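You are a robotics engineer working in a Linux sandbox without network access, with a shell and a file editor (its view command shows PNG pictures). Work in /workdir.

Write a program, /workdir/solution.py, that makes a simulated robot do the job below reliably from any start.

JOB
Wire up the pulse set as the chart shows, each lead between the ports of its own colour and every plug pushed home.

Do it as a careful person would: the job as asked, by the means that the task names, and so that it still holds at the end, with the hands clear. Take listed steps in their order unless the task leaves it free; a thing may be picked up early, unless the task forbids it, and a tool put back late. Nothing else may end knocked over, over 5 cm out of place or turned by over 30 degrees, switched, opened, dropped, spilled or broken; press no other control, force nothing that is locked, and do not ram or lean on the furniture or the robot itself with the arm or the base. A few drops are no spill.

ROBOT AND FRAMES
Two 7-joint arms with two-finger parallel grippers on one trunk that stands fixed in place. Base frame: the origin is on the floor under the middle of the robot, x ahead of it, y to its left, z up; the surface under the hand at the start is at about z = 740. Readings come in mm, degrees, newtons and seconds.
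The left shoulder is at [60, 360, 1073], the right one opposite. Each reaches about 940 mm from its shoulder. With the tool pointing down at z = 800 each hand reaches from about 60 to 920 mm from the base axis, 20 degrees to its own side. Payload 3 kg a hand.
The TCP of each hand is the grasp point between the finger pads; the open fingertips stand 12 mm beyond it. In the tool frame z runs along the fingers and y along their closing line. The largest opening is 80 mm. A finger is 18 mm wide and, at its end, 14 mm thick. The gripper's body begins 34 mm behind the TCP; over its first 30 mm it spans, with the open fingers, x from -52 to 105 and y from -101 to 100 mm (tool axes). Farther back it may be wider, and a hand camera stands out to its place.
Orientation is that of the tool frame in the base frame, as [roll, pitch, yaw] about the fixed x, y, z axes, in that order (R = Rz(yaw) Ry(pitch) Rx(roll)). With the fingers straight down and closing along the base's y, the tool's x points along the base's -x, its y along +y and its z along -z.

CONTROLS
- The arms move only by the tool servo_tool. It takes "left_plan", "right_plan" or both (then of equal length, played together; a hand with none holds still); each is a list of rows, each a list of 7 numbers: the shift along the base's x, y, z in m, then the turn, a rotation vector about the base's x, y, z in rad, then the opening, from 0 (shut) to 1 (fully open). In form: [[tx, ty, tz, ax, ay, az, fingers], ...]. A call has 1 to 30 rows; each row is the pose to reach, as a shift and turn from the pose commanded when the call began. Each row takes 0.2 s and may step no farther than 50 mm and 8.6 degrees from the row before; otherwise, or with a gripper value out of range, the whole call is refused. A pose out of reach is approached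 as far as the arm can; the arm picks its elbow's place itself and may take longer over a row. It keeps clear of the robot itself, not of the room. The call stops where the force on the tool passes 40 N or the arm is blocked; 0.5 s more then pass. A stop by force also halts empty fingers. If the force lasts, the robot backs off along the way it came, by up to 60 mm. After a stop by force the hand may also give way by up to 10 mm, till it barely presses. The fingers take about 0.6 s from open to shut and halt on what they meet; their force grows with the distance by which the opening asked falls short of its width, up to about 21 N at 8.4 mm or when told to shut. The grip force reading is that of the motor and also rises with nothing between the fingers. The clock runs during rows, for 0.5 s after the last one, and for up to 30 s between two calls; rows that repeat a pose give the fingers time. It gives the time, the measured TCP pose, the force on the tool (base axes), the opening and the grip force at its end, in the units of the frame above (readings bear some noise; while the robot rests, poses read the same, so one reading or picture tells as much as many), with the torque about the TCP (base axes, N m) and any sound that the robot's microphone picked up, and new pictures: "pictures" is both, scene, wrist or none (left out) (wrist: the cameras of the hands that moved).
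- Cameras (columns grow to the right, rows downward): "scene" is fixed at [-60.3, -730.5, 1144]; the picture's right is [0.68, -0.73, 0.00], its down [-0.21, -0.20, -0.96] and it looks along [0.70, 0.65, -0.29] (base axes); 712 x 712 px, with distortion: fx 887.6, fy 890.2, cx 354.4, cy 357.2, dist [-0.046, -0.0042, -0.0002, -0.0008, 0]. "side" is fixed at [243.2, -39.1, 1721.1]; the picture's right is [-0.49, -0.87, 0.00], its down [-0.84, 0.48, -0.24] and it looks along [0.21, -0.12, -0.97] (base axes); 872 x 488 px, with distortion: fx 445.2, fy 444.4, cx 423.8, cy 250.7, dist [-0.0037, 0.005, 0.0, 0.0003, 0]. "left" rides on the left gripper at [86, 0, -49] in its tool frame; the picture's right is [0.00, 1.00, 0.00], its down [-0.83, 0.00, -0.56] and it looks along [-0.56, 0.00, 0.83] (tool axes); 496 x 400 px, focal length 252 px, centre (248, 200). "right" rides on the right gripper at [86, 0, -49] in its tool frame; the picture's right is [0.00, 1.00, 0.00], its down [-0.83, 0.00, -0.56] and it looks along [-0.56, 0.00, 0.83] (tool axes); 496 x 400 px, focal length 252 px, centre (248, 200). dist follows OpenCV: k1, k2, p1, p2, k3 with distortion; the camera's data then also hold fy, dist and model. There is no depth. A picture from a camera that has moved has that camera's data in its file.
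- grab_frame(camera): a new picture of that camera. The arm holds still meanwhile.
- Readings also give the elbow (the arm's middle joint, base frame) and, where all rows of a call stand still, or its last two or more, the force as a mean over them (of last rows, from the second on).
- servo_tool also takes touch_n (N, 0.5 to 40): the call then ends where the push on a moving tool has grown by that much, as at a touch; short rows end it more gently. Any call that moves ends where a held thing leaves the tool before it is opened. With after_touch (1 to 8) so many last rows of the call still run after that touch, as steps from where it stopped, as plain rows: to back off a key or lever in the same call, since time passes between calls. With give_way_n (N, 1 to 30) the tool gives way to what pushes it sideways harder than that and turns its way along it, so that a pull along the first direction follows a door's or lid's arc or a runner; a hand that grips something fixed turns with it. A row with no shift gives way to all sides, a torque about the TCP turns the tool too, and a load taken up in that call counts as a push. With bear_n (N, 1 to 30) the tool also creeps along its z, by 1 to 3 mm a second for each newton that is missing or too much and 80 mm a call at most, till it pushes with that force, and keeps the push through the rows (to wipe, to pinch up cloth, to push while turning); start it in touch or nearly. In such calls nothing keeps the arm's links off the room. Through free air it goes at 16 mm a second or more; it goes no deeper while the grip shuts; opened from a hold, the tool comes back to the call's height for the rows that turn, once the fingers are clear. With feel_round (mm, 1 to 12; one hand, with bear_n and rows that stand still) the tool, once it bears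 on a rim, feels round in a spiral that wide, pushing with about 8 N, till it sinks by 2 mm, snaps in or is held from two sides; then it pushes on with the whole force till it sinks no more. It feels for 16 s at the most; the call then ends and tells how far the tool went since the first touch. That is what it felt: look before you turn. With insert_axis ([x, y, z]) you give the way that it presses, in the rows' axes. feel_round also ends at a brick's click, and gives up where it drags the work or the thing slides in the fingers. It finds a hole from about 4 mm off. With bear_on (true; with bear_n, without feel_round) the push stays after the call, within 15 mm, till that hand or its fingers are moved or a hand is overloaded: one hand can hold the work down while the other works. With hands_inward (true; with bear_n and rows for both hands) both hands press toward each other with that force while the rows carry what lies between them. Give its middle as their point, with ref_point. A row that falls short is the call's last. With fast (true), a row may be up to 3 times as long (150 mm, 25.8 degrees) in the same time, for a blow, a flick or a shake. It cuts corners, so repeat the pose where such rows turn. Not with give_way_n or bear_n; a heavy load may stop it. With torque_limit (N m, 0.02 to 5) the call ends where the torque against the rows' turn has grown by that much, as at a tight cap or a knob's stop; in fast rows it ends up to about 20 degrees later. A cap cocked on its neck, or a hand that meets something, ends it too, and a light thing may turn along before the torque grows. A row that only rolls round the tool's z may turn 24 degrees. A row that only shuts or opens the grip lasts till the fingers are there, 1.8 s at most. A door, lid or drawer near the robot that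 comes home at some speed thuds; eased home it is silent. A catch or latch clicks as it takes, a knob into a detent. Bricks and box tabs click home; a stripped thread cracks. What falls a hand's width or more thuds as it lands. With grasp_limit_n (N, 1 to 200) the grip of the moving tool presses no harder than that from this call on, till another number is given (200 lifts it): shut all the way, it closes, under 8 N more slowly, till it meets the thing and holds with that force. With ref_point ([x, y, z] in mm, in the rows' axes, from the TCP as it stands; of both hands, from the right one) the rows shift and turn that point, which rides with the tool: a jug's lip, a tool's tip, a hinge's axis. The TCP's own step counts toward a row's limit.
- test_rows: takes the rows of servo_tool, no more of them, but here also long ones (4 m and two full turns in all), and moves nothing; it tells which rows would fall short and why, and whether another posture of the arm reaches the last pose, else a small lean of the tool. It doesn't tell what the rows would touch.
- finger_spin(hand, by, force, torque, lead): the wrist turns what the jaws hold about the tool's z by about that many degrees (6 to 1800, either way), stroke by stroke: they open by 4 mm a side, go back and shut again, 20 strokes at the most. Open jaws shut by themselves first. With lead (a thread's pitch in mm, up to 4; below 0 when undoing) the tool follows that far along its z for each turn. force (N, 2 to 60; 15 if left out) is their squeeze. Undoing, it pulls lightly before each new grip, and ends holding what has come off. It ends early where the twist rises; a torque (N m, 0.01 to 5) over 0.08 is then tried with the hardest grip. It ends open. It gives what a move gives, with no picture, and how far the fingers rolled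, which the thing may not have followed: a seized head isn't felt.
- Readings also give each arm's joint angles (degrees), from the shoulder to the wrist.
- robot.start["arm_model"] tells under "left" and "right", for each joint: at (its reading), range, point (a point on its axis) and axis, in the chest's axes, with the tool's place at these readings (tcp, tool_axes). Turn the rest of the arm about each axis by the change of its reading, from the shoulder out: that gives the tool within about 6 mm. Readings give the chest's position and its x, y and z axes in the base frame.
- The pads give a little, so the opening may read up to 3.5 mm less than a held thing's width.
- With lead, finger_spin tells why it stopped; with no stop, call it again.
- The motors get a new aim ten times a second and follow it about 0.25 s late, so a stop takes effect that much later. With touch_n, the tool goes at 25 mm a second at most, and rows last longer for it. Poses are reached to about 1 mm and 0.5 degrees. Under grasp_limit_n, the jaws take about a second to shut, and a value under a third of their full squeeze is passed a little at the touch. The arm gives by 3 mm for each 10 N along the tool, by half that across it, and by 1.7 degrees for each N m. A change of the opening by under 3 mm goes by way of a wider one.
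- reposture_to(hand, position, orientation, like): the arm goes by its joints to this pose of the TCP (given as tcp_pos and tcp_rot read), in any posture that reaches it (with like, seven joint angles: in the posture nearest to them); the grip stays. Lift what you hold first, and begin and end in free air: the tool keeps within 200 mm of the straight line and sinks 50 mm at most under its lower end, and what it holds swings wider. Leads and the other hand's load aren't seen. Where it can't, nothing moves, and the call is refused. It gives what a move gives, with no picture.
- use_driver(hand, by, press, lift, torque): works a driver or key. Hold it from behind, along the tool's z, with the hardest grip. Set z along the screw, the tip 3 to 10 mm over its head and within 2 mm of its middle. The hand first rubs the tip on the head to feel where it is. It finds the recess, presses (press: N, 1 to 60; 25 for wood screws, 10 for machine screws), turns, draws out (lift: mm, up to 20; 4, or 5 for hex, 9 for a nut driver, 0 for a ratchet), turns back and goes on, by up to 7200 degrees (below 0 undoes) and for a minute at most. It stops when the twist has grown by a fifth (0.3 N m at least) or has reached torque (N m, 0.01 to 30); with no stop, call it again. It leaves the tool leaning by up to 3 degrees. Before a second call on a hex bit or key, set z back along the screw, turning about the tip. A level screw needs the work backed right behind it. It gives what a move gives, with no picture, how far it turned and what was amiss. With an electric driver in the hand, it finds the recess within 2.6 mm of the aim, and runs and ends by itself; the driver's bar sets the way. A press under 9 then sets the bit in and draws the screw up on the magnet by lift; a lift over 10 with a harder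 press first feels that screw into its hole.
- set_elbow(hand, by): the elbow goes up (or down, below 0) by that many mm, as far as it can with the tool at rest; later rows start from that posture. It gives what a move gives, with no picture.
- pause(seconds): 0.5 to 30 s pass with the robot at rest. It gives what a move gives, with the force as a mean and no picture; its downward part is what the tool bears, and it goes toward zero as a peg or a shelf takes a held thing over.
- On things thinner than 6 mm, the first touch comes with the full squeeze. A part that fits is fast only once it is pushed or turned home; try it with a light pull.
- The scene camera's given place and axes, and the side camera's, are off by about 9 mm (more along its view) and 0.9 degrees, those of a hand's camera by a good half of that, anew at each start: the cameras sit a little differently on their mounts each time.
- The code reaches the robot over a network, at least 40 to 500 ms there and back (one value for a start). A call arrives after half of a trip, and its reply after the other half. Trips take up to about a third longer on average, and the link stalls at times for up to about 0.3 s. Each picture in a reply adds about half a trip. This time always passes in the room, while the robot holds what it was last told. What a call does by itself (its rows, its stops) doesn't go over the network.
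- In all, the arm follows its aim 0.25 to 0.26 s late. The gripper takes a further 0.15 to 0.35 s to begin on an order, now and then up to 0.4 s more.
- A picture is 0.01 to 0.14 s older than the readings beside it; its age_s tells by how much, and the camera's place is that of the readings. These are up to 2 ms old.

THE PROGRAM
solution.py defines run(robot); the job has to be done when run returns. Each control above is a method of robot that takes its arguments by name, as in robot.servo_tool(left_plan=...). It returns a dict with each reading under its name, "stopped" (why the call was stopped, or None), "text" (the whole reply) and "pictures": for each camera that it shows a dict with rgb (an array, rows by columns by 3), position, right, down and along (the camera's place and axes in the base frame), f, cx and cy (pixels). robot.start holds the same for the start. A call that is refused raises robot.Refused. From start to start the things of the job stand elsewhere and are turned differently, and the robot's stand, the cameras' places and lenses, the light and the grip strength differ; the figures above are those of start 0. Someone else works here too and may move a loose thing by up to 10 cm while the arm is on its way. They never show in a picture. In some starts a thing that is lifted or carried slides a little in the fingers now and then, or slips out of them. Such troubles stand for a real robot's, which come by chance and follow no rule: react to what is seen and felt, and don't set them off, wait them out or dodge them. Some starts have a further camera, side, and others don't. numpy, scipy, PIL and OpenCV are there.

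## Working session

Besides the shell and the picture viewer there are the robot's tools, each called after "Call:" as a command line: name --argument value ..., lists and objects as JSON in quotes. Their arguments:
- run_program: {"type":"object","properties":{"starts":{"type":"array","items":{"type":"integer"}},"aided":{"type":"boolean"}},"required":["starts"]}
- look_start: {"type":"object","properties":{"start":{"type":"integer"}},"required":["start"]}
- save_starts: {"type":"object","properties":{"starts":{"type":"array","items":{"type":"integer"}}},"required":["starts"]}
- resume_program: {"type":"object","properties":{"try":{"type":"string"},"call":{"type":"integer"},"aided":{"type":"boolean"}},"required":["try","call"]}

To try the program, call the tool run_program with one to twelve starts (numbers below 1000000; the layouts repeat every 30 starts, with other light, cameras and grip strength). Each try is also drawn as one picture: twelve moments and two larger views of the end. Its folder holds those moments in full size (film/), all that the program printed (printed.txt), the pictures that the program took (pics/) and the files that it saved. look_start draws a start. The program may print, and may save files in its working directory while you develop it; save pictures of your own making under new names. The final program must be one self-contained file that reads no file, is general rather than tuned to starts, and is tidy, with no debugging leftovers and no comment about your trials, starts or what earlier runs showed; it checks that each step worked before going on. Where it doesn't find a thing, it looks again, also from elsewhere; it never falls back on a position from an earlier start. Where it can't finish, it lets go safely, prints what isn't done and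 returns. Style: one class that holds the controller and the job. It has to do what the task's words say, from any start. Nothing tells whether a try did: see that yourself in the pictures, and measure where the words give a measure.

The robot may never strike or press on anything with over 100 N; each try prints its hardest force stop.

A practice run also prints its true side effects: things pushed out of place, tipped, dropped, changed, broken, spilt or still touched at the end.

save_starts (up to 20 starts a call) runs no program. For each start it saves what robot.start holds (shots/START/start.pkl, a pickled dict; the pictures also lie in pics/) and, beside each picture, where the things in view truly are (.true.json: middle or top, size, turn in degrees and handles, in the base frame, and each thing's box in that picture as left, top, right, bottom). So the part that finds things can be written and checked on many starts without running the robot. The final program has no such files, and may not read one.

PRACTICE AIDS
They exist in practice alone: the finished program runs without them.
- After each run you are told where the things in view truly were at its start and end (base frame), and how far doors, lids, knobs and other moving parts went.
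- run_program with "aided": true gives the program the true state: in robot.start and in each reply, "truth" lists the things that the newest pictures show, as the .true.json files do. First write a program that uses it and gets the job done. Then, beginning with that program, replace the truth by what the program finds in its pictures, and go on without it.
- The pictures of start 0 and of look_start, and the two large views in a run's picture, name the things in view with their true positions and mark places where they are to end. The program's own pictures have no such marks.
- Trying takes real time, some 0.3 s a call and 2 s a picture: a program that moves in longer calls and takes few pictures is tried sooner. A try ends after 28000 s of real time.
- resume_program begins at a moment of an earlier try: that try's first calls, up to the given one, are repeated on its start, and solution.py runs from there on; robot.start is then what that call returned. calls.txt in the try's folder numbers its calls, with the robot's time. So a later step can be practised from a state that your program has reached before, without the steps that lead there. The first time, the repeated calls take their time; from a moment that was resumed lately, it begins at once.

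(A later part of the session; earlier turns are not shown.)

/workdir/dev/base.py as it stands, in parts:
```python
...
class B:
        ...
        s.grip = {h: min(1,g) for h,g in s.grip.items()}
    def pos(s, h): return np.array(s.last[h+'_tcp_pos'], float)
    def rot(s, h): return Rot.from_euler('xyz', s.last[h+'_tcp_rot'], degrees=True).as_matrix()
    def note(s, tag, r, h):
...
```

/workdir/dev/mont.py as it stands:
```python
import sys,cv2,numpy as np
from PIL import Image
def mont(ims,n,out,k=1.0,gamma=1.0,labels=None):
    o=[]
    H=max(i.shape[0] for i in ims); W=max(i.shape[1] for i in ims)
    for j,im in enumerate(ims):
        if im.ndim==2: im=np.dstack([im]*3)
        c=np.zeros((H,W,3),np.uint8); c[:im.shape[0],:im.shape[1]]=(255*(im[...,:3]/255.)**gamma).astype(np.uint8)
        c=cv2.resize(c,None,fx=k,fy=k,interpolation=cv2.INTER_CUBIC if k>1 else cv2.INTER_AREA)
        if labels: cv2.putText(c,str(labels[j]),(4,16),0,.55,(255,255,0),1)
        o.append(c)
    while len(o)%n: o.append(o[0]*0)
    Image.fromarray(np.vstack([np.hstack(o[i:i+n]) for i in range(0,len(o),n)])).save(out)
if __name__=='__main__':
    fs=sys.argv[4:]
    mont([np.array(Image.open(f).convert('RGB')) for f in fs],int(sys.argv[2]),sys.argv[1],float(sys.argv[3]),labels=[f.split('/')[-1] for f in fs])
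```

```bash
cd /workdir; ls runs; grep -h RESULT runs/*/printed.txt; grep -E "push|touch " runs/*start7/printed.txt | cut -c1-170
```

```text
003_start0
004_start0
005_start0
006_start0
006_start7
RESULT orange palm pad slides below 15
RESULT tone speaker slides below 12
RESULT pulse controller slides below 15
RESULT blue palm pad slides below 12
RESULT battery pack slides below 15
RESULT orange palm pad slides below 12
RESULT tone speaker slides below 8
RESULT pulse controller slides below 15
RESULT blue palm pad slides below 12
RESULT battery pack slides below 15
10 touch orange palm pad t 24.2 right [643.2, -334.9, 778.2] [-179.9, -0.2, 174.6] F [-0.1, 0.6, 0.1] M [0.0, -0.02, -0.03] o 19.9 0.0 STOP stopped in row 8 (right hand):
12 push 3 t 27.4 right [643.9, -334.1, 778.3] [-179.9, -0.2, 174.6] F [0.0, 0.5, 0.3] M [-0.02, 0.02, -0.01] o 19.9 0.1 STOP stopped in row 7 (right hand): the force on t
14 push 4 t 30.6 right [644.8, -333.7, 778.8] [-179.9, -0.2, 174.6] F [-0.2, 0.3, -0.1] M [0.01, -0.02, 0.01] o 19.9 0.0 STOP stopped in row 7 (right hand): the force on 
16 push 5 t 33.8 right [646.4, -333.4, 779.0] [-179.9, -0.2, 174.6] F [-0.3, 0.0, 0.3] M [0.01, -0.01, 0.01] o 19.9 0.1 STOP stopped in row 7 (right hand): the force on t
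18 push 6 t 37.4 right [647.9, -333.7, 778.6] [-179.9, -0.2, 174.6] F [0.1, 0.2, 0.5] M [0.01, -0.02, 0.0] o 19.9 0.0 STOP stopped in row 9 (right hand): the force on the
20 push 7 t 40.7 right [649.3, -334.1, 779.2] [180.0, -0.2, 174.6] F [0.2, -0.2, 0.0] M [0.02, 0.01, 0.0] o 19.9 0.2 STOP stopped in row 7 (right hand): the force on the 
22 push 8 t 44.3 right [651.8, -334.0, 779.1] [-179.9, -0.2, 174.6] F [-0.1, -0.8, -0.7] M [0.0, 0.02, -0.06] o 19.9 0.0 STOP stopped in row 9 (right hand): the force on 
24 push 10 t 48.5 right [657.6, -334.9, 779.6] [-179.9, -0.2, 174.6] F [1.2, 0.1, 0.0] M [0.03, -0.02, 0.04] o 19.9 0.1 STOP stopped in row 11 (right hand): the force on 
26 push 12 t 52.5 right [664.7, -334.9, 779.0] [-179.9, -0.1, 174.6] F [-3.7, 0.2, 2.5] M [-0.02, -0.05, -0.06] o 19.9 0.1 STOP None
32 touch tone speaker t 64.5 right [676.8, -229.8, 778.4] [179.7, -0.1, -173.9] F [-0.6, -0.6, -0.3] M [-0.02, 0.02, 0.01] o 20.6 0.1 STOP stopped in row 7 (right hand): 
34 push 3 t 67.5 right [677.8, -229.6, 778.9] [179.7, -0.1, -173.9] F [0.7, 0.3, 0.6] M [-0.01, -0.01, 0.03] o 20.6 0.0 STOP stopped in row 6 (right hand): the force on t
36 push 4 t 70.7 right [679.0, -230.7, 778.5] [179.7, -0.1, -173.9] F [-0.3, 0.1, -0.5] M [-0.01, -0.04, -0.03] o 20.6 0.1 STOP stopped in row 7 (right hand): the force o
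38 push 5 t 74.2 right [681.7, -229.7, 777.9] [179.7, -0.1, -173.9] F [0.3, 0.9, -0.2] M [-0.04, -0.01, 0.01] o 20.6 0.2 STOP stopped in row 8 (right hand): the force on 
40 push 6 t 77.4 right [684.2, -229.2, 778.7] [179.7, -0.1, -173.9] F [-0.4, 0.5, 0.4] M [-0.02, 0.01, -0.01] o 20.6 0.1 STOP stopped in row 7 (right hand): the force on 
42 push 7 t 81.3 right [688.9, -229.4, 778.6] [179.7, -0.1, -173.9] F [0.1, -0.8, 0.2] M [-0.01, -0.03, 0.02] o 20.6 0.1 STOP stopped in row 10 (right hand): the force on
44 push 8 t 85.1 right [694.3, -228.9, 779.0] [179.7, 0.0, -173.8] F [-3.8, 0.0, 2.0] M [0.01, -0.08, 0.03] o 20.6 0.1 STOP None
50 touch pulse controller t 98.1 right [650.1, -67.2, 778.6] [179.9, 0.1, -177.0] F [0.4, 0.4, -1.0] M [-0.01, -0.02, 0.01] o 19.8 0.1 STOP stopped in row 7 (right hand):
52 push 3 t 101.1 right [650.1, -67.4, 778.2] [179.8, 0.1, -177.0] F [-0.3, -0.2, 1.0] M [-0.01, 0.01, 0.0] o 19.8 0.0 STOP stopped in row 6 (right hand): the force on th
54 push 4 t 104.2 right [650.3, -67.7, 778.4] [179.8, 0.1, -177.0] F [0.0, -0.8, 0.3] M [-0.01, 0.0, -0.04] o 19.8 0.0 STOP stopped in row 6 (right hand): the force on th
56 push 5 t 107.3 right [650.8, -66.8, 778.2] [179.8, 0.1, -177.0] F [-0.7, -0.2, -0.4] M [0.0, 0.0, 0.0] o 19.8 0.2 STOP stopped in row 7 (right hand): the force on the 
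58 push 6 t 110.4 right [651.2, -67.3, 778.7] [179.8, 0.1, -177.0] F [0.3, -0.6, -0.4] M [0.02, 0.01, -0.01] o 19.8 0.0 STOP stopped in row 6 (right hand): the force on t
60 push 7 t 113.7 right [651.2, -66.6, 778.3] [179.8, 0.1, -177.0] F [0.7, 0.2, -0.5] M [-0.04, 0.02, 0.0] o 19.8 0.1 STOP stopped in row 7 (right hand): the force on the
62 push 8 t 117.2 right [654.3, -66.6, 779.1] [179.8, 0.1, -177.0] F [-0.1, -0.7, -0.3] M [0.02, -0.02, 0.01] o 19.8 0.0 STOP stopped in row 9 (right hand): the force on 
64 push 10 t 120.6 right [655.3, -66.4, 779.8] [179.8, 0.1, -177.0] F [-0.1, 1.0, 0.6] M [-0.01, 0.01, -0.01] o 19.8 0.0 STOP stopped in row 8 (right hand): the force on 
66 push 12 t 124.6 right [659.8, -65.9, 780.1] [179.8, 0.1, -177.0] F [0.3, 0.1, 0.8] M [0.04, -0.02, 0.01] o 19.8 0.0 STOP stopped in row 10 (right hand): the force on t
68 push 15 t 128.6 right [663.9, -65.5, 778.7] [179.9, 0.1, -177.0] F [-0.7, 0.8, -0.1] M [0.02, -0.03, 0.0] o 19.8 0.0 STOP stopped in row 10 (right hand): the force on 
78 touch blue palm pad t 153.0 left [652.8, 198.7, 778.4] [180.0, 0.3, -174.3] F [0.3, 0.1, 0.7] M [0.0, 0.0, -0.04] o 19.6 0.0 STOP stopped in row 7 (left hand): the for
80 push 3 t 156.2 left [653.9, 198.4, 778.2] [180.0, 0.3, -174.3] F [1.0, 0.0, 0.4] M [-0.02, 0.01, 0.02] o 19.6 0.0 STOP stopped in row 7 (left hand): the force on the t
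82 push 4 t 159.4 left [655.0, 198.1, 777.8] [180.0, 0.3, -174.3] F [-0.4, -0.7, -0.3] M [0.01, 0.04, -0.02] o 19.6 0.1 STOP stopped in row 7 (left hand): the force on th
84 push 5 t 162.3 left [655.4, 198.7, 777.8] [180.0, 0.3, -174.3] F [-0.3, -0.5, -0.2] M [0.01, 0.0, 0.03] o 19.6 0.1 STOP stopped in row 6 (left hand): the force on the 
86 push 6 t 165.8 left [658.8, 198.4, 779.4] [180.0, 0.3, -174.3] F [-0.6, 0.1, 0.4] M [0.0, 0.0, 0.03] o 19.6 0.1 STOP stopped in row 8 (left hand): the force on the too
88 push 7 t 168.7 left [658.8, 198.5, 777.7] [180.0, 0.3, -174.3] F [-0.2, -0.2, 0.1] M [0.0, 0.0, 0.0] o 19.6 0.1 STOP stopped in row 6 (left hand): the force on the too
90 push 8 t 172.4 left [663.0, 198.5, 779.0] [180.0, 0.3, -174.3] F [0.3, -1.1, -0.1] M [0.01, 0.0, -0.02] o 19.6 0.0 STOP stopped in row 10 (left hand): the force on the
92 push 10 t 176.1 left [666.2, 199.1, 778.8] [180.0, 0.3, -174.3] F [0.3, -0.5, 0.6] M [-0.01, -0.02, 0.05] o 19.6 0.1 STOP stopped in row 10 (left hand): the force on t
94 push 12 t 179.9 left [671.5, 199.8, 778.2] [-180.0, 0.4, -174.3] F [-3.7, -0.2, 2.3] M [0.04, -0.08, -0.02] o 19.6 0.1 STOP None
100 touch battery pack t 192.8 left [655.7, 88.3, 777.3] [-180.0, 0.3, 178.1] F [0.2, -0.5, 0.9] M [0.0, 0.03, -0.05] o 20.2 0.1 STOP stopped in row 8 (left hand): the fo
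102 push 3 t 195.8 left [656.2, 88.9, 776.8] [180.0, 0.3, 178.1] F [0.3, -0.6, 0.2] M [-0.01, 0.03, 0.01] o 20.2 0.0 STOP stopped in row 6 (left hand): the force on the t
104 push 4 t 198.8 left [656.2, 87.5, 776.7] [180.0, 0.3, 178.1] F [-0.5, 0.0, 0.2] M [0.0, -0.03, 0.02] o 20.2 0.0 STOP stopped in row 7 (left hand): the force on the to
106 push 5 t 202.1 left [657.7, 87.2, 776.8] [180.0, 0.3, 178.1] F [0.6, -0.6, -0.2] M [-0.04, 0.02, 0.06] o 20.2 0.0 STOP stopped in row 7 (left hand): the force on the 
108 push 6 t 205.4 left [658.7, 87.7, 777.4] [-180.0, 0.3, 178.1] F [0.1, 0.0, -1.3] M [0.02, -0.03, 0.03] o 20.2 0.0 STOP stopped in row 8 (left hand): the force on the 
110 push 7 t 208.8 left [660.8, 87.8, 777.1] [-180.0, 0.3, 178.1] F [-0.4, 0.5, 0.3] M [0.07, 0.02, 0.02] o 20.2 0.1 STOP stopped in row 8 (left hand): the force on the t
112 push 8 t 212.1 left [662.5, 87.5, 777.7] [180.0, 0.3, 178.1] F [0.1, 0.3, -0.4] M [-0.02, 0.02, 0.0] o 20.2 0.0 STOP stopped in row 7 (left hand): the force on the to
114 push 10 t 215.3 left [663.8, 88.4, 777.6] [-180.0, 0.3, 178.0] F [-1.2, -0.5, -0.2] M [-0.02, 0.0, -0.02] o 20.2 0.1 STOP stopped in row 7 (left hand): the force on t
116 push 12 t 219.2 left [668.4, 87.6, 776.8] [-180.0, 0.3, 178.1] F [0.6, 0.6, -0.2] M [-0.03, -0.01, 0.01] o 20.2 0.1 STOP stopped in row 10 (left hand): the force on t
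118 push 15 t 223.0 left [673.9, 87.2, 777.6] [180.0, 0.4, 178.0] F [-6.0, 0.8, 1.8] M [-0.02, -0.07, 0.0] o 20.2 0.0 STOP None
```

```bash
cd /workdir; cat > dev/z2.py <<'E'
import sys; sys.path.insert(0,'dev')
import pickle,numpy as np,cv2
from mont import mont
ims=[]
for s in range(30):
    d=pickle.load(open(f'shots/{s}/start.pkl','rb'))
    o=[]
    for h in('left','right'):
        p=d['pictures'][h]; im=p['rgb'].astype(np.float32)
        hp=im-cv2.GaussianBlur(im,(0,0),1.5)
        o+=[h,p['f'],p.get('dist'),np.median(im[:150].reshape(-1,3),0),round(float(np.median(np.abs(hp[:150]))*1.48),2)]
    print(s,*o)
    ims.append(d['pictures']['left']['rgb'][:260,:400])
mont(ims,5,'dev/z.png',1,0.8,list(range(30)))
E
python3 dev/z2.py
```

```text
0 left 251.8 None [104.  98.  93.] 0.98 right 251.8 None [103. 105. 100.] 0.86
1 left 251.8 None [108. 109. 110.] 0.98 right 251.8 None [117. 121. 121.] 1.0
2 left 251.8 None [94. 91. 91.] 1.05 right 251.8 None [ 90.  98. 104.] 0.87
3 left 251.8 None [86. 83. 78.] 0.99 right 251.8 None [99. 95. 91.] 0.87
4 left 251.8 None [116. 110. 104.] 1.03 right 251.8 None [94. 97. 95.] 1.15
5 left 251.8 None [82. 82. 76.] 0.94 right 251.8 None [104. 105.  97.] 1.0
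6 left 251.8 None [90. 91. 93.] 0.9 right 251.8 None [94. 96. 97.] 0.91
7 left 251.8 None [116. 112. 109.] 1.18 right 251.8 None [125. 120. 112.] 1.05
8 left 251.8 None [98. 96. 96.] 1.02 right 251.8 None [ 96. 101.  95.] 1.23
9 left 251.8 None [ 96. 101. 107.] 1.12 right 251.8 None [116. 122. 126.] 1.11
10 left 251.8 None [100. 101. 101.] 1.15 right 251.8 None [92. 96. 93.] 1.0
11 left 251.8 None [89. 81. 75.] 1.01 right 251.8 None [86. 84. 82.] 0.89
12 left 251.8 None [78. 74. 69.] 0.9 right 251.8 None [90. 92. 87.] 0.88
13 left 251.8 None [125. 129. 129.] 1.01 right 251.8 None [128. 138. 138.] 1.16
14 left 251.8 None [ 99. 100. 103.] 1.02 right 251.8 None [ 94. 102. 105.] 1.09
15 left 251.8 None [112. 109.  99.] 1.15 right 251.8 None [105. 103.  94.] 0.98
16 left 251.8 None [103. 100.  91.] 1.06 right 251.8 None [94. 97. 92.] 1.06
17 left 251.8 None [97. 92. 91.] 0.98 right 251.8 None [106. 107. 104.] 1.07
18 left 251.8 None [112. 107.  99.] 1.0 right 251.8 None [104. 103.  93.] 1.15
19 left 251.8 None [127. 123. 115.] 1.02 right 251.8 None [117. 119. 112.] 1.0
20 left 251.8 None [108. 112. 117.] 1.2 right 251.8 None [91. 98. 99.] 1.06
21 left 251.8 None [108. 110. 111.] 1.01 right 251.8 None [107. 115. 116.] 1.19
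22 left 251.8 None [89. 87. 81.] 1.01 right 251.8 None [ 98. 101.  98.] 0.96
23 left 251.8 None [121. 113. 109.] 1.17 right 251.8 None [130. 131. 129.] 1.31
24 left 251.8 None [91. 80. 70.] 0.91 right 251.8 None [88. 83. 76.] 1.03
25 left 251.8 None [117. 114. 121.] 1.27 right 251.8 None [110. 113. 117.] 1.1
26 left 251.8 None [91. 89. 81.] 1.1 right 251.8 None [108. 106.  97.] 0.93
27 left 251.8 None [97. 89. 85.] 0.98 right 251.8 None [ 99. 102.  98.] 1.18
28 left 251.8 None [90. 96. 95.] 0.97 right 251.8 None [81. 80. 75.] 0.98
29 left 251.8 None [116. 113. 117.] 1.0 right 251.8 None [107. 113. 120.] 1.32
```

View /workdir/dev/z.png

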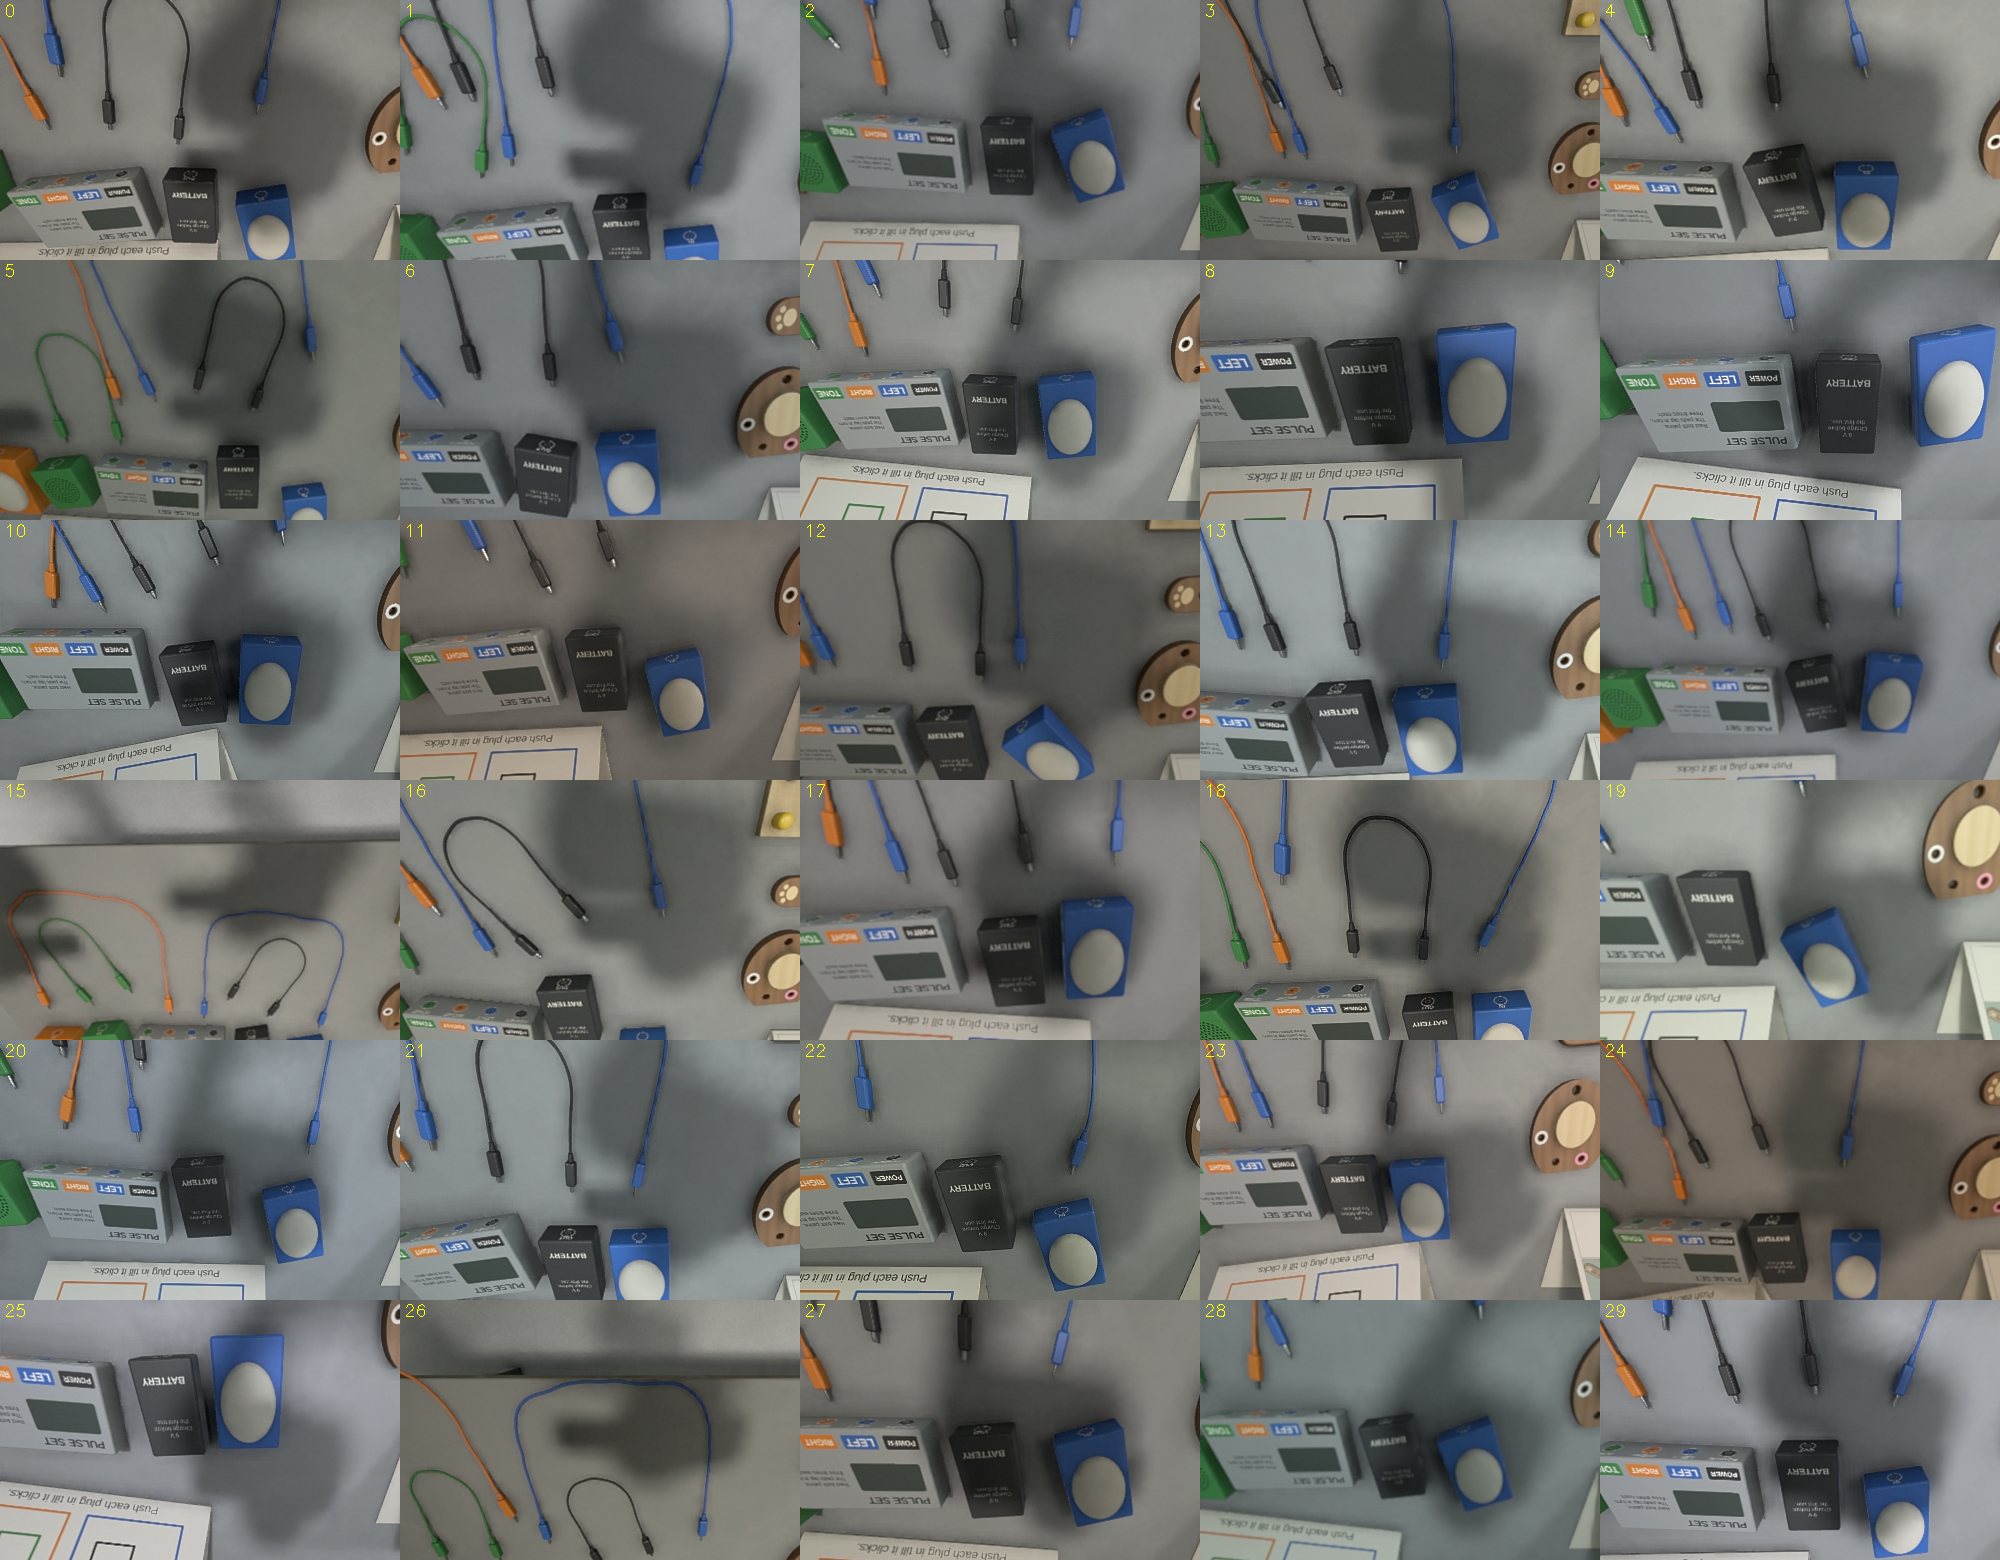

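```bash
cd /workdir; cat > dev/geo.py <<'E'
import sys; sys.path.insert(0,'dev')
import pickle,numpy as np,cv2
from scipy.spatial.transform import Rotation as Rot
from scipy.optimize import least_squares
from scipy import ndimage as ndi
from mont import mont
def rz(d): return Rot.from_euler('z', d, degrees=True).as_matrix()
M0=np.array([[0,1,0],[-.8268,0,-.5625],[-.5625,0,.8268]]).T; M0=Rot.from_matrix(M0).as_matrix()
T0=np.array([86,0,-49.])
class V:
    def __init__(s,r,h):
        s.h=h; s.p=np.array(r[h+'_tcp_pos']); s.R=Rot.from_euler('xyz',r[h+'_tcp_rot'],degrees=True).as_matrix()
        s.rgb=r['pictures'][h]['rgb']; s.L=np.log(s.rgb.astype(np.float32).mean(2)+2); s.truth=r.get('truth')
    def proj(s,X,m=np.zeros(7)):
        c=((X-s.p)@s.R-T0-m[:3])@M0@Rot.from_rotvec(np.radians(m[3:6])).as_matrix()
        return c[...,:2]/c[...,2:]*(251.8+m[6])+[247.5,199.5]
    def samp(s,uv): return ndi.map_coordinates(s.L,[uv[...,1],uv[...,0]],order=1,mode='nearest')
A=np.linspace(0,2*np.pi,48,endpoint=False)
def ring(c,yaw,r):
    d=np.cos(A)[:,None]*rz(yaw)[:,1]+np.sin(A)[:,None]*[0,0,1]
    return np.asarray(c)[...,None,:]+d*r
def find(v,c,yaw):
    w=rz(yaw)[:,1]; g=np.arange(-12,12.1,.5)
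    C=c+g[:,None,None]*w+g[None,:,None]*np.array([0,0,1])
    a,b,d=[v.samp(v.proj(ring(C,yaw,r))) for r in(7.6,9.4,11.2)]
    sc=np.clip(b-np.maximum(a,d),-.2,.2).mean(-1)
    i=np.unravel_index(sc.argmax(),sc.shape); c=C[i]
    rr=np.arange(7.5,11.5,.1)
    P=np.stack([ring(c,yaw,r) for r in rr],1); prof=ndi.gaussian_filter1d(np.exp(v.samp(v.proj(P))),3,axis=1)
    k=prof.argmax(1); ok=(k>2)&(k<len(rr)-3)
    return sc.max(),c,v.proj(P[np.arange(48),k])[ok]
def back(v,uv,m,c,yaw):
    Rc=v.R@M0@Rot.from_rotvec(np.radians(m[3:6])).as_matrix(); o=v.p+v.R@(T0+m[:3])
    d=np.c_[(uv-[247.5,199.5])/(251.8+m[6]),np.ones(len(uv))]@Rc.T; n=rz(yaw)[:,0]
    return o+d*(((c-o)@n)/(d@n))[:,None]
if __name__=='__main__':
  for run in sys.argv[1:]:
    L=pickle.load(open(f'runs/{run}/log.pkl','rb')); ims=[]
    for h in('right','left'):
        obs=[];ports={}
        for tag,r in L:
            if tag.startswith('port') and h in r['pictures']:
                v=V(r,h); n=tag[5:]; t=[x for x in r['truth'] if x['name']==n][0]; yaw=t['yaw']+90
                f=np.array(t['centre'])-rz(yaw)[:,0]*t['size'][1]/2; f[2]=765
                im=v.rgb.copy()
                for k,o in enumerate((-63,-21,21,63) if 'contr' in n else (0,)):
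                    sc,c,uv=find(v,f+o*rz(yaw)[:,1],yaw)
                    if sc<.06 or len(uv)<44: continue
                    ports.setdefault((n,k),[*(f+o*rz(yaw)[:,1]),yaw,9.4]); obs.append((v,(n,k),uv))
                    for p in uv: im[int(round(p[1]))%400,int(round(p[0]))%496]=(255,0,0)
                ims.append(im[200:])
        keys=list(ports)
        def res(x):
            o=[]
            for v,k,uv in obs:
                q=x[7+5*keys.index(k):][:5]
                o.append(np.linalg.norm(back(v,uv,x,q[:3],q[3])-q[:3],axis=1)-q[4])
            return np.r_[np.concatenate(o),x[:3]/30,x[3:6]/3,x[6]*10]
        s=least_squares(res,np.r_[np.zeros(7),np.ravel([ports[k] for k in keys])],loss='soft_l1',f_scale=.2)
        print(run,h,'mount',s.x[:7].round(2),'rms',s.fun.std().round(3),len(obs))
        for i,k in enumerate(keys): print('   ',k,s.x[7+5*i:][:5].round(2),np.round(ports[k],1),sum(o[1]==k for o in obs))
    mont(ims,3,'dev/z.png',1.3,.6)
E
python3 dev/geo.py 006_start0 006_start7
```

```text
006_start0 right mount [ 6.05 -1.06 -0.11 -0.09  0.3  -0.73 -0.  ] rms 0.173 15
    ('orange palm pad', 0) [ 635.61 -399.3   761.99   -3.78    9.08] [ 635.2 -399.5  765.    -4.     9.4] 2
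    ('tone speaker', 0) [ 580.85 -266.25  762.37   -9.17    9.04] [ 580.7 -266.2  765.   -10.     9.4] 3
    ('pulse controller', 0) [ 633.83 -188.74  762.35    5.41    9.27] [ 631.9 -182.4  765.     6.     9.4] 2
    ('pulse controller', 1) [ 628.16 -143.1   762.5     6.8     9.08] [ 627.5 -140.6  765.     6.     9.4] 3
    ('pulse controller', 2) [622.53 -97.55 762.49   7.12   9.16] [623.1 -98.9 765.    6.    9.4] 3
    ('pulse controller', 3) [616.96 -51.79 762.35   9.11   9.38] [618.7 -57.1 765.    6.    9.4] 2
006_start0 left mount [-3.4  -0.19  3.06  0.51  0.03 -0.11 -0.  ] rms 0.129 6
    ('blue palm pad', 0) [653.25 152.6  759.77  10.64   9.02] [653.  152.7 765.   10.    9.4] 3
    ('battery pack', 0) [617.76  48.97 760.02  -1.95   9.02] [618.   48.1 765.   -2.    9.4] 3
006_start7 right mount [-6.75 -4.82 30.3   0.3   0.13  0.26  0.  ] rms 0.089 14
    ('orange palm pad', 0) [ 652.47 -335.82  740.6    -4.92    9.04] [ 652.2 -335.3  765.    -5.     9.4] 3
    ('tone speaker', 0) [ 686.38 -228.88  740.42    6.64    9.05] [ 686.2 -228.7  765.     6.     9.4] 3
    ('pulse controller', 0) [ 663.05 -135.04  740.46    2.12    9.2 ] [ 663.4 -129.8  765.     3.     9.4] 2
    ('pulse controller', 1) [660.86 -89.08 740.47   2.78   9.1 ] [661.2 -87.8 765.    3.    9.4] 3
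    ('pulse controller', 2) [658.68 -43.15 740.47   3.01   9.14] [659.  -45.9 765.    3.    9.4] 3
006_start7 left mount [ 5.17 -3.83 -0.26 -0.41  0.48 -0.02 -0.  ] rms 0.296 6
    ('blue palm pad', 0) [661.99 198.62 766.24   6.26   9.11] [662.4 199.2 765.    6.    9.4] 3
    ('battery pack', 0) [665.15  88.83 766.41  -2.58   9.12] [665.   88.1 765.   -2.    9.4] 3
```

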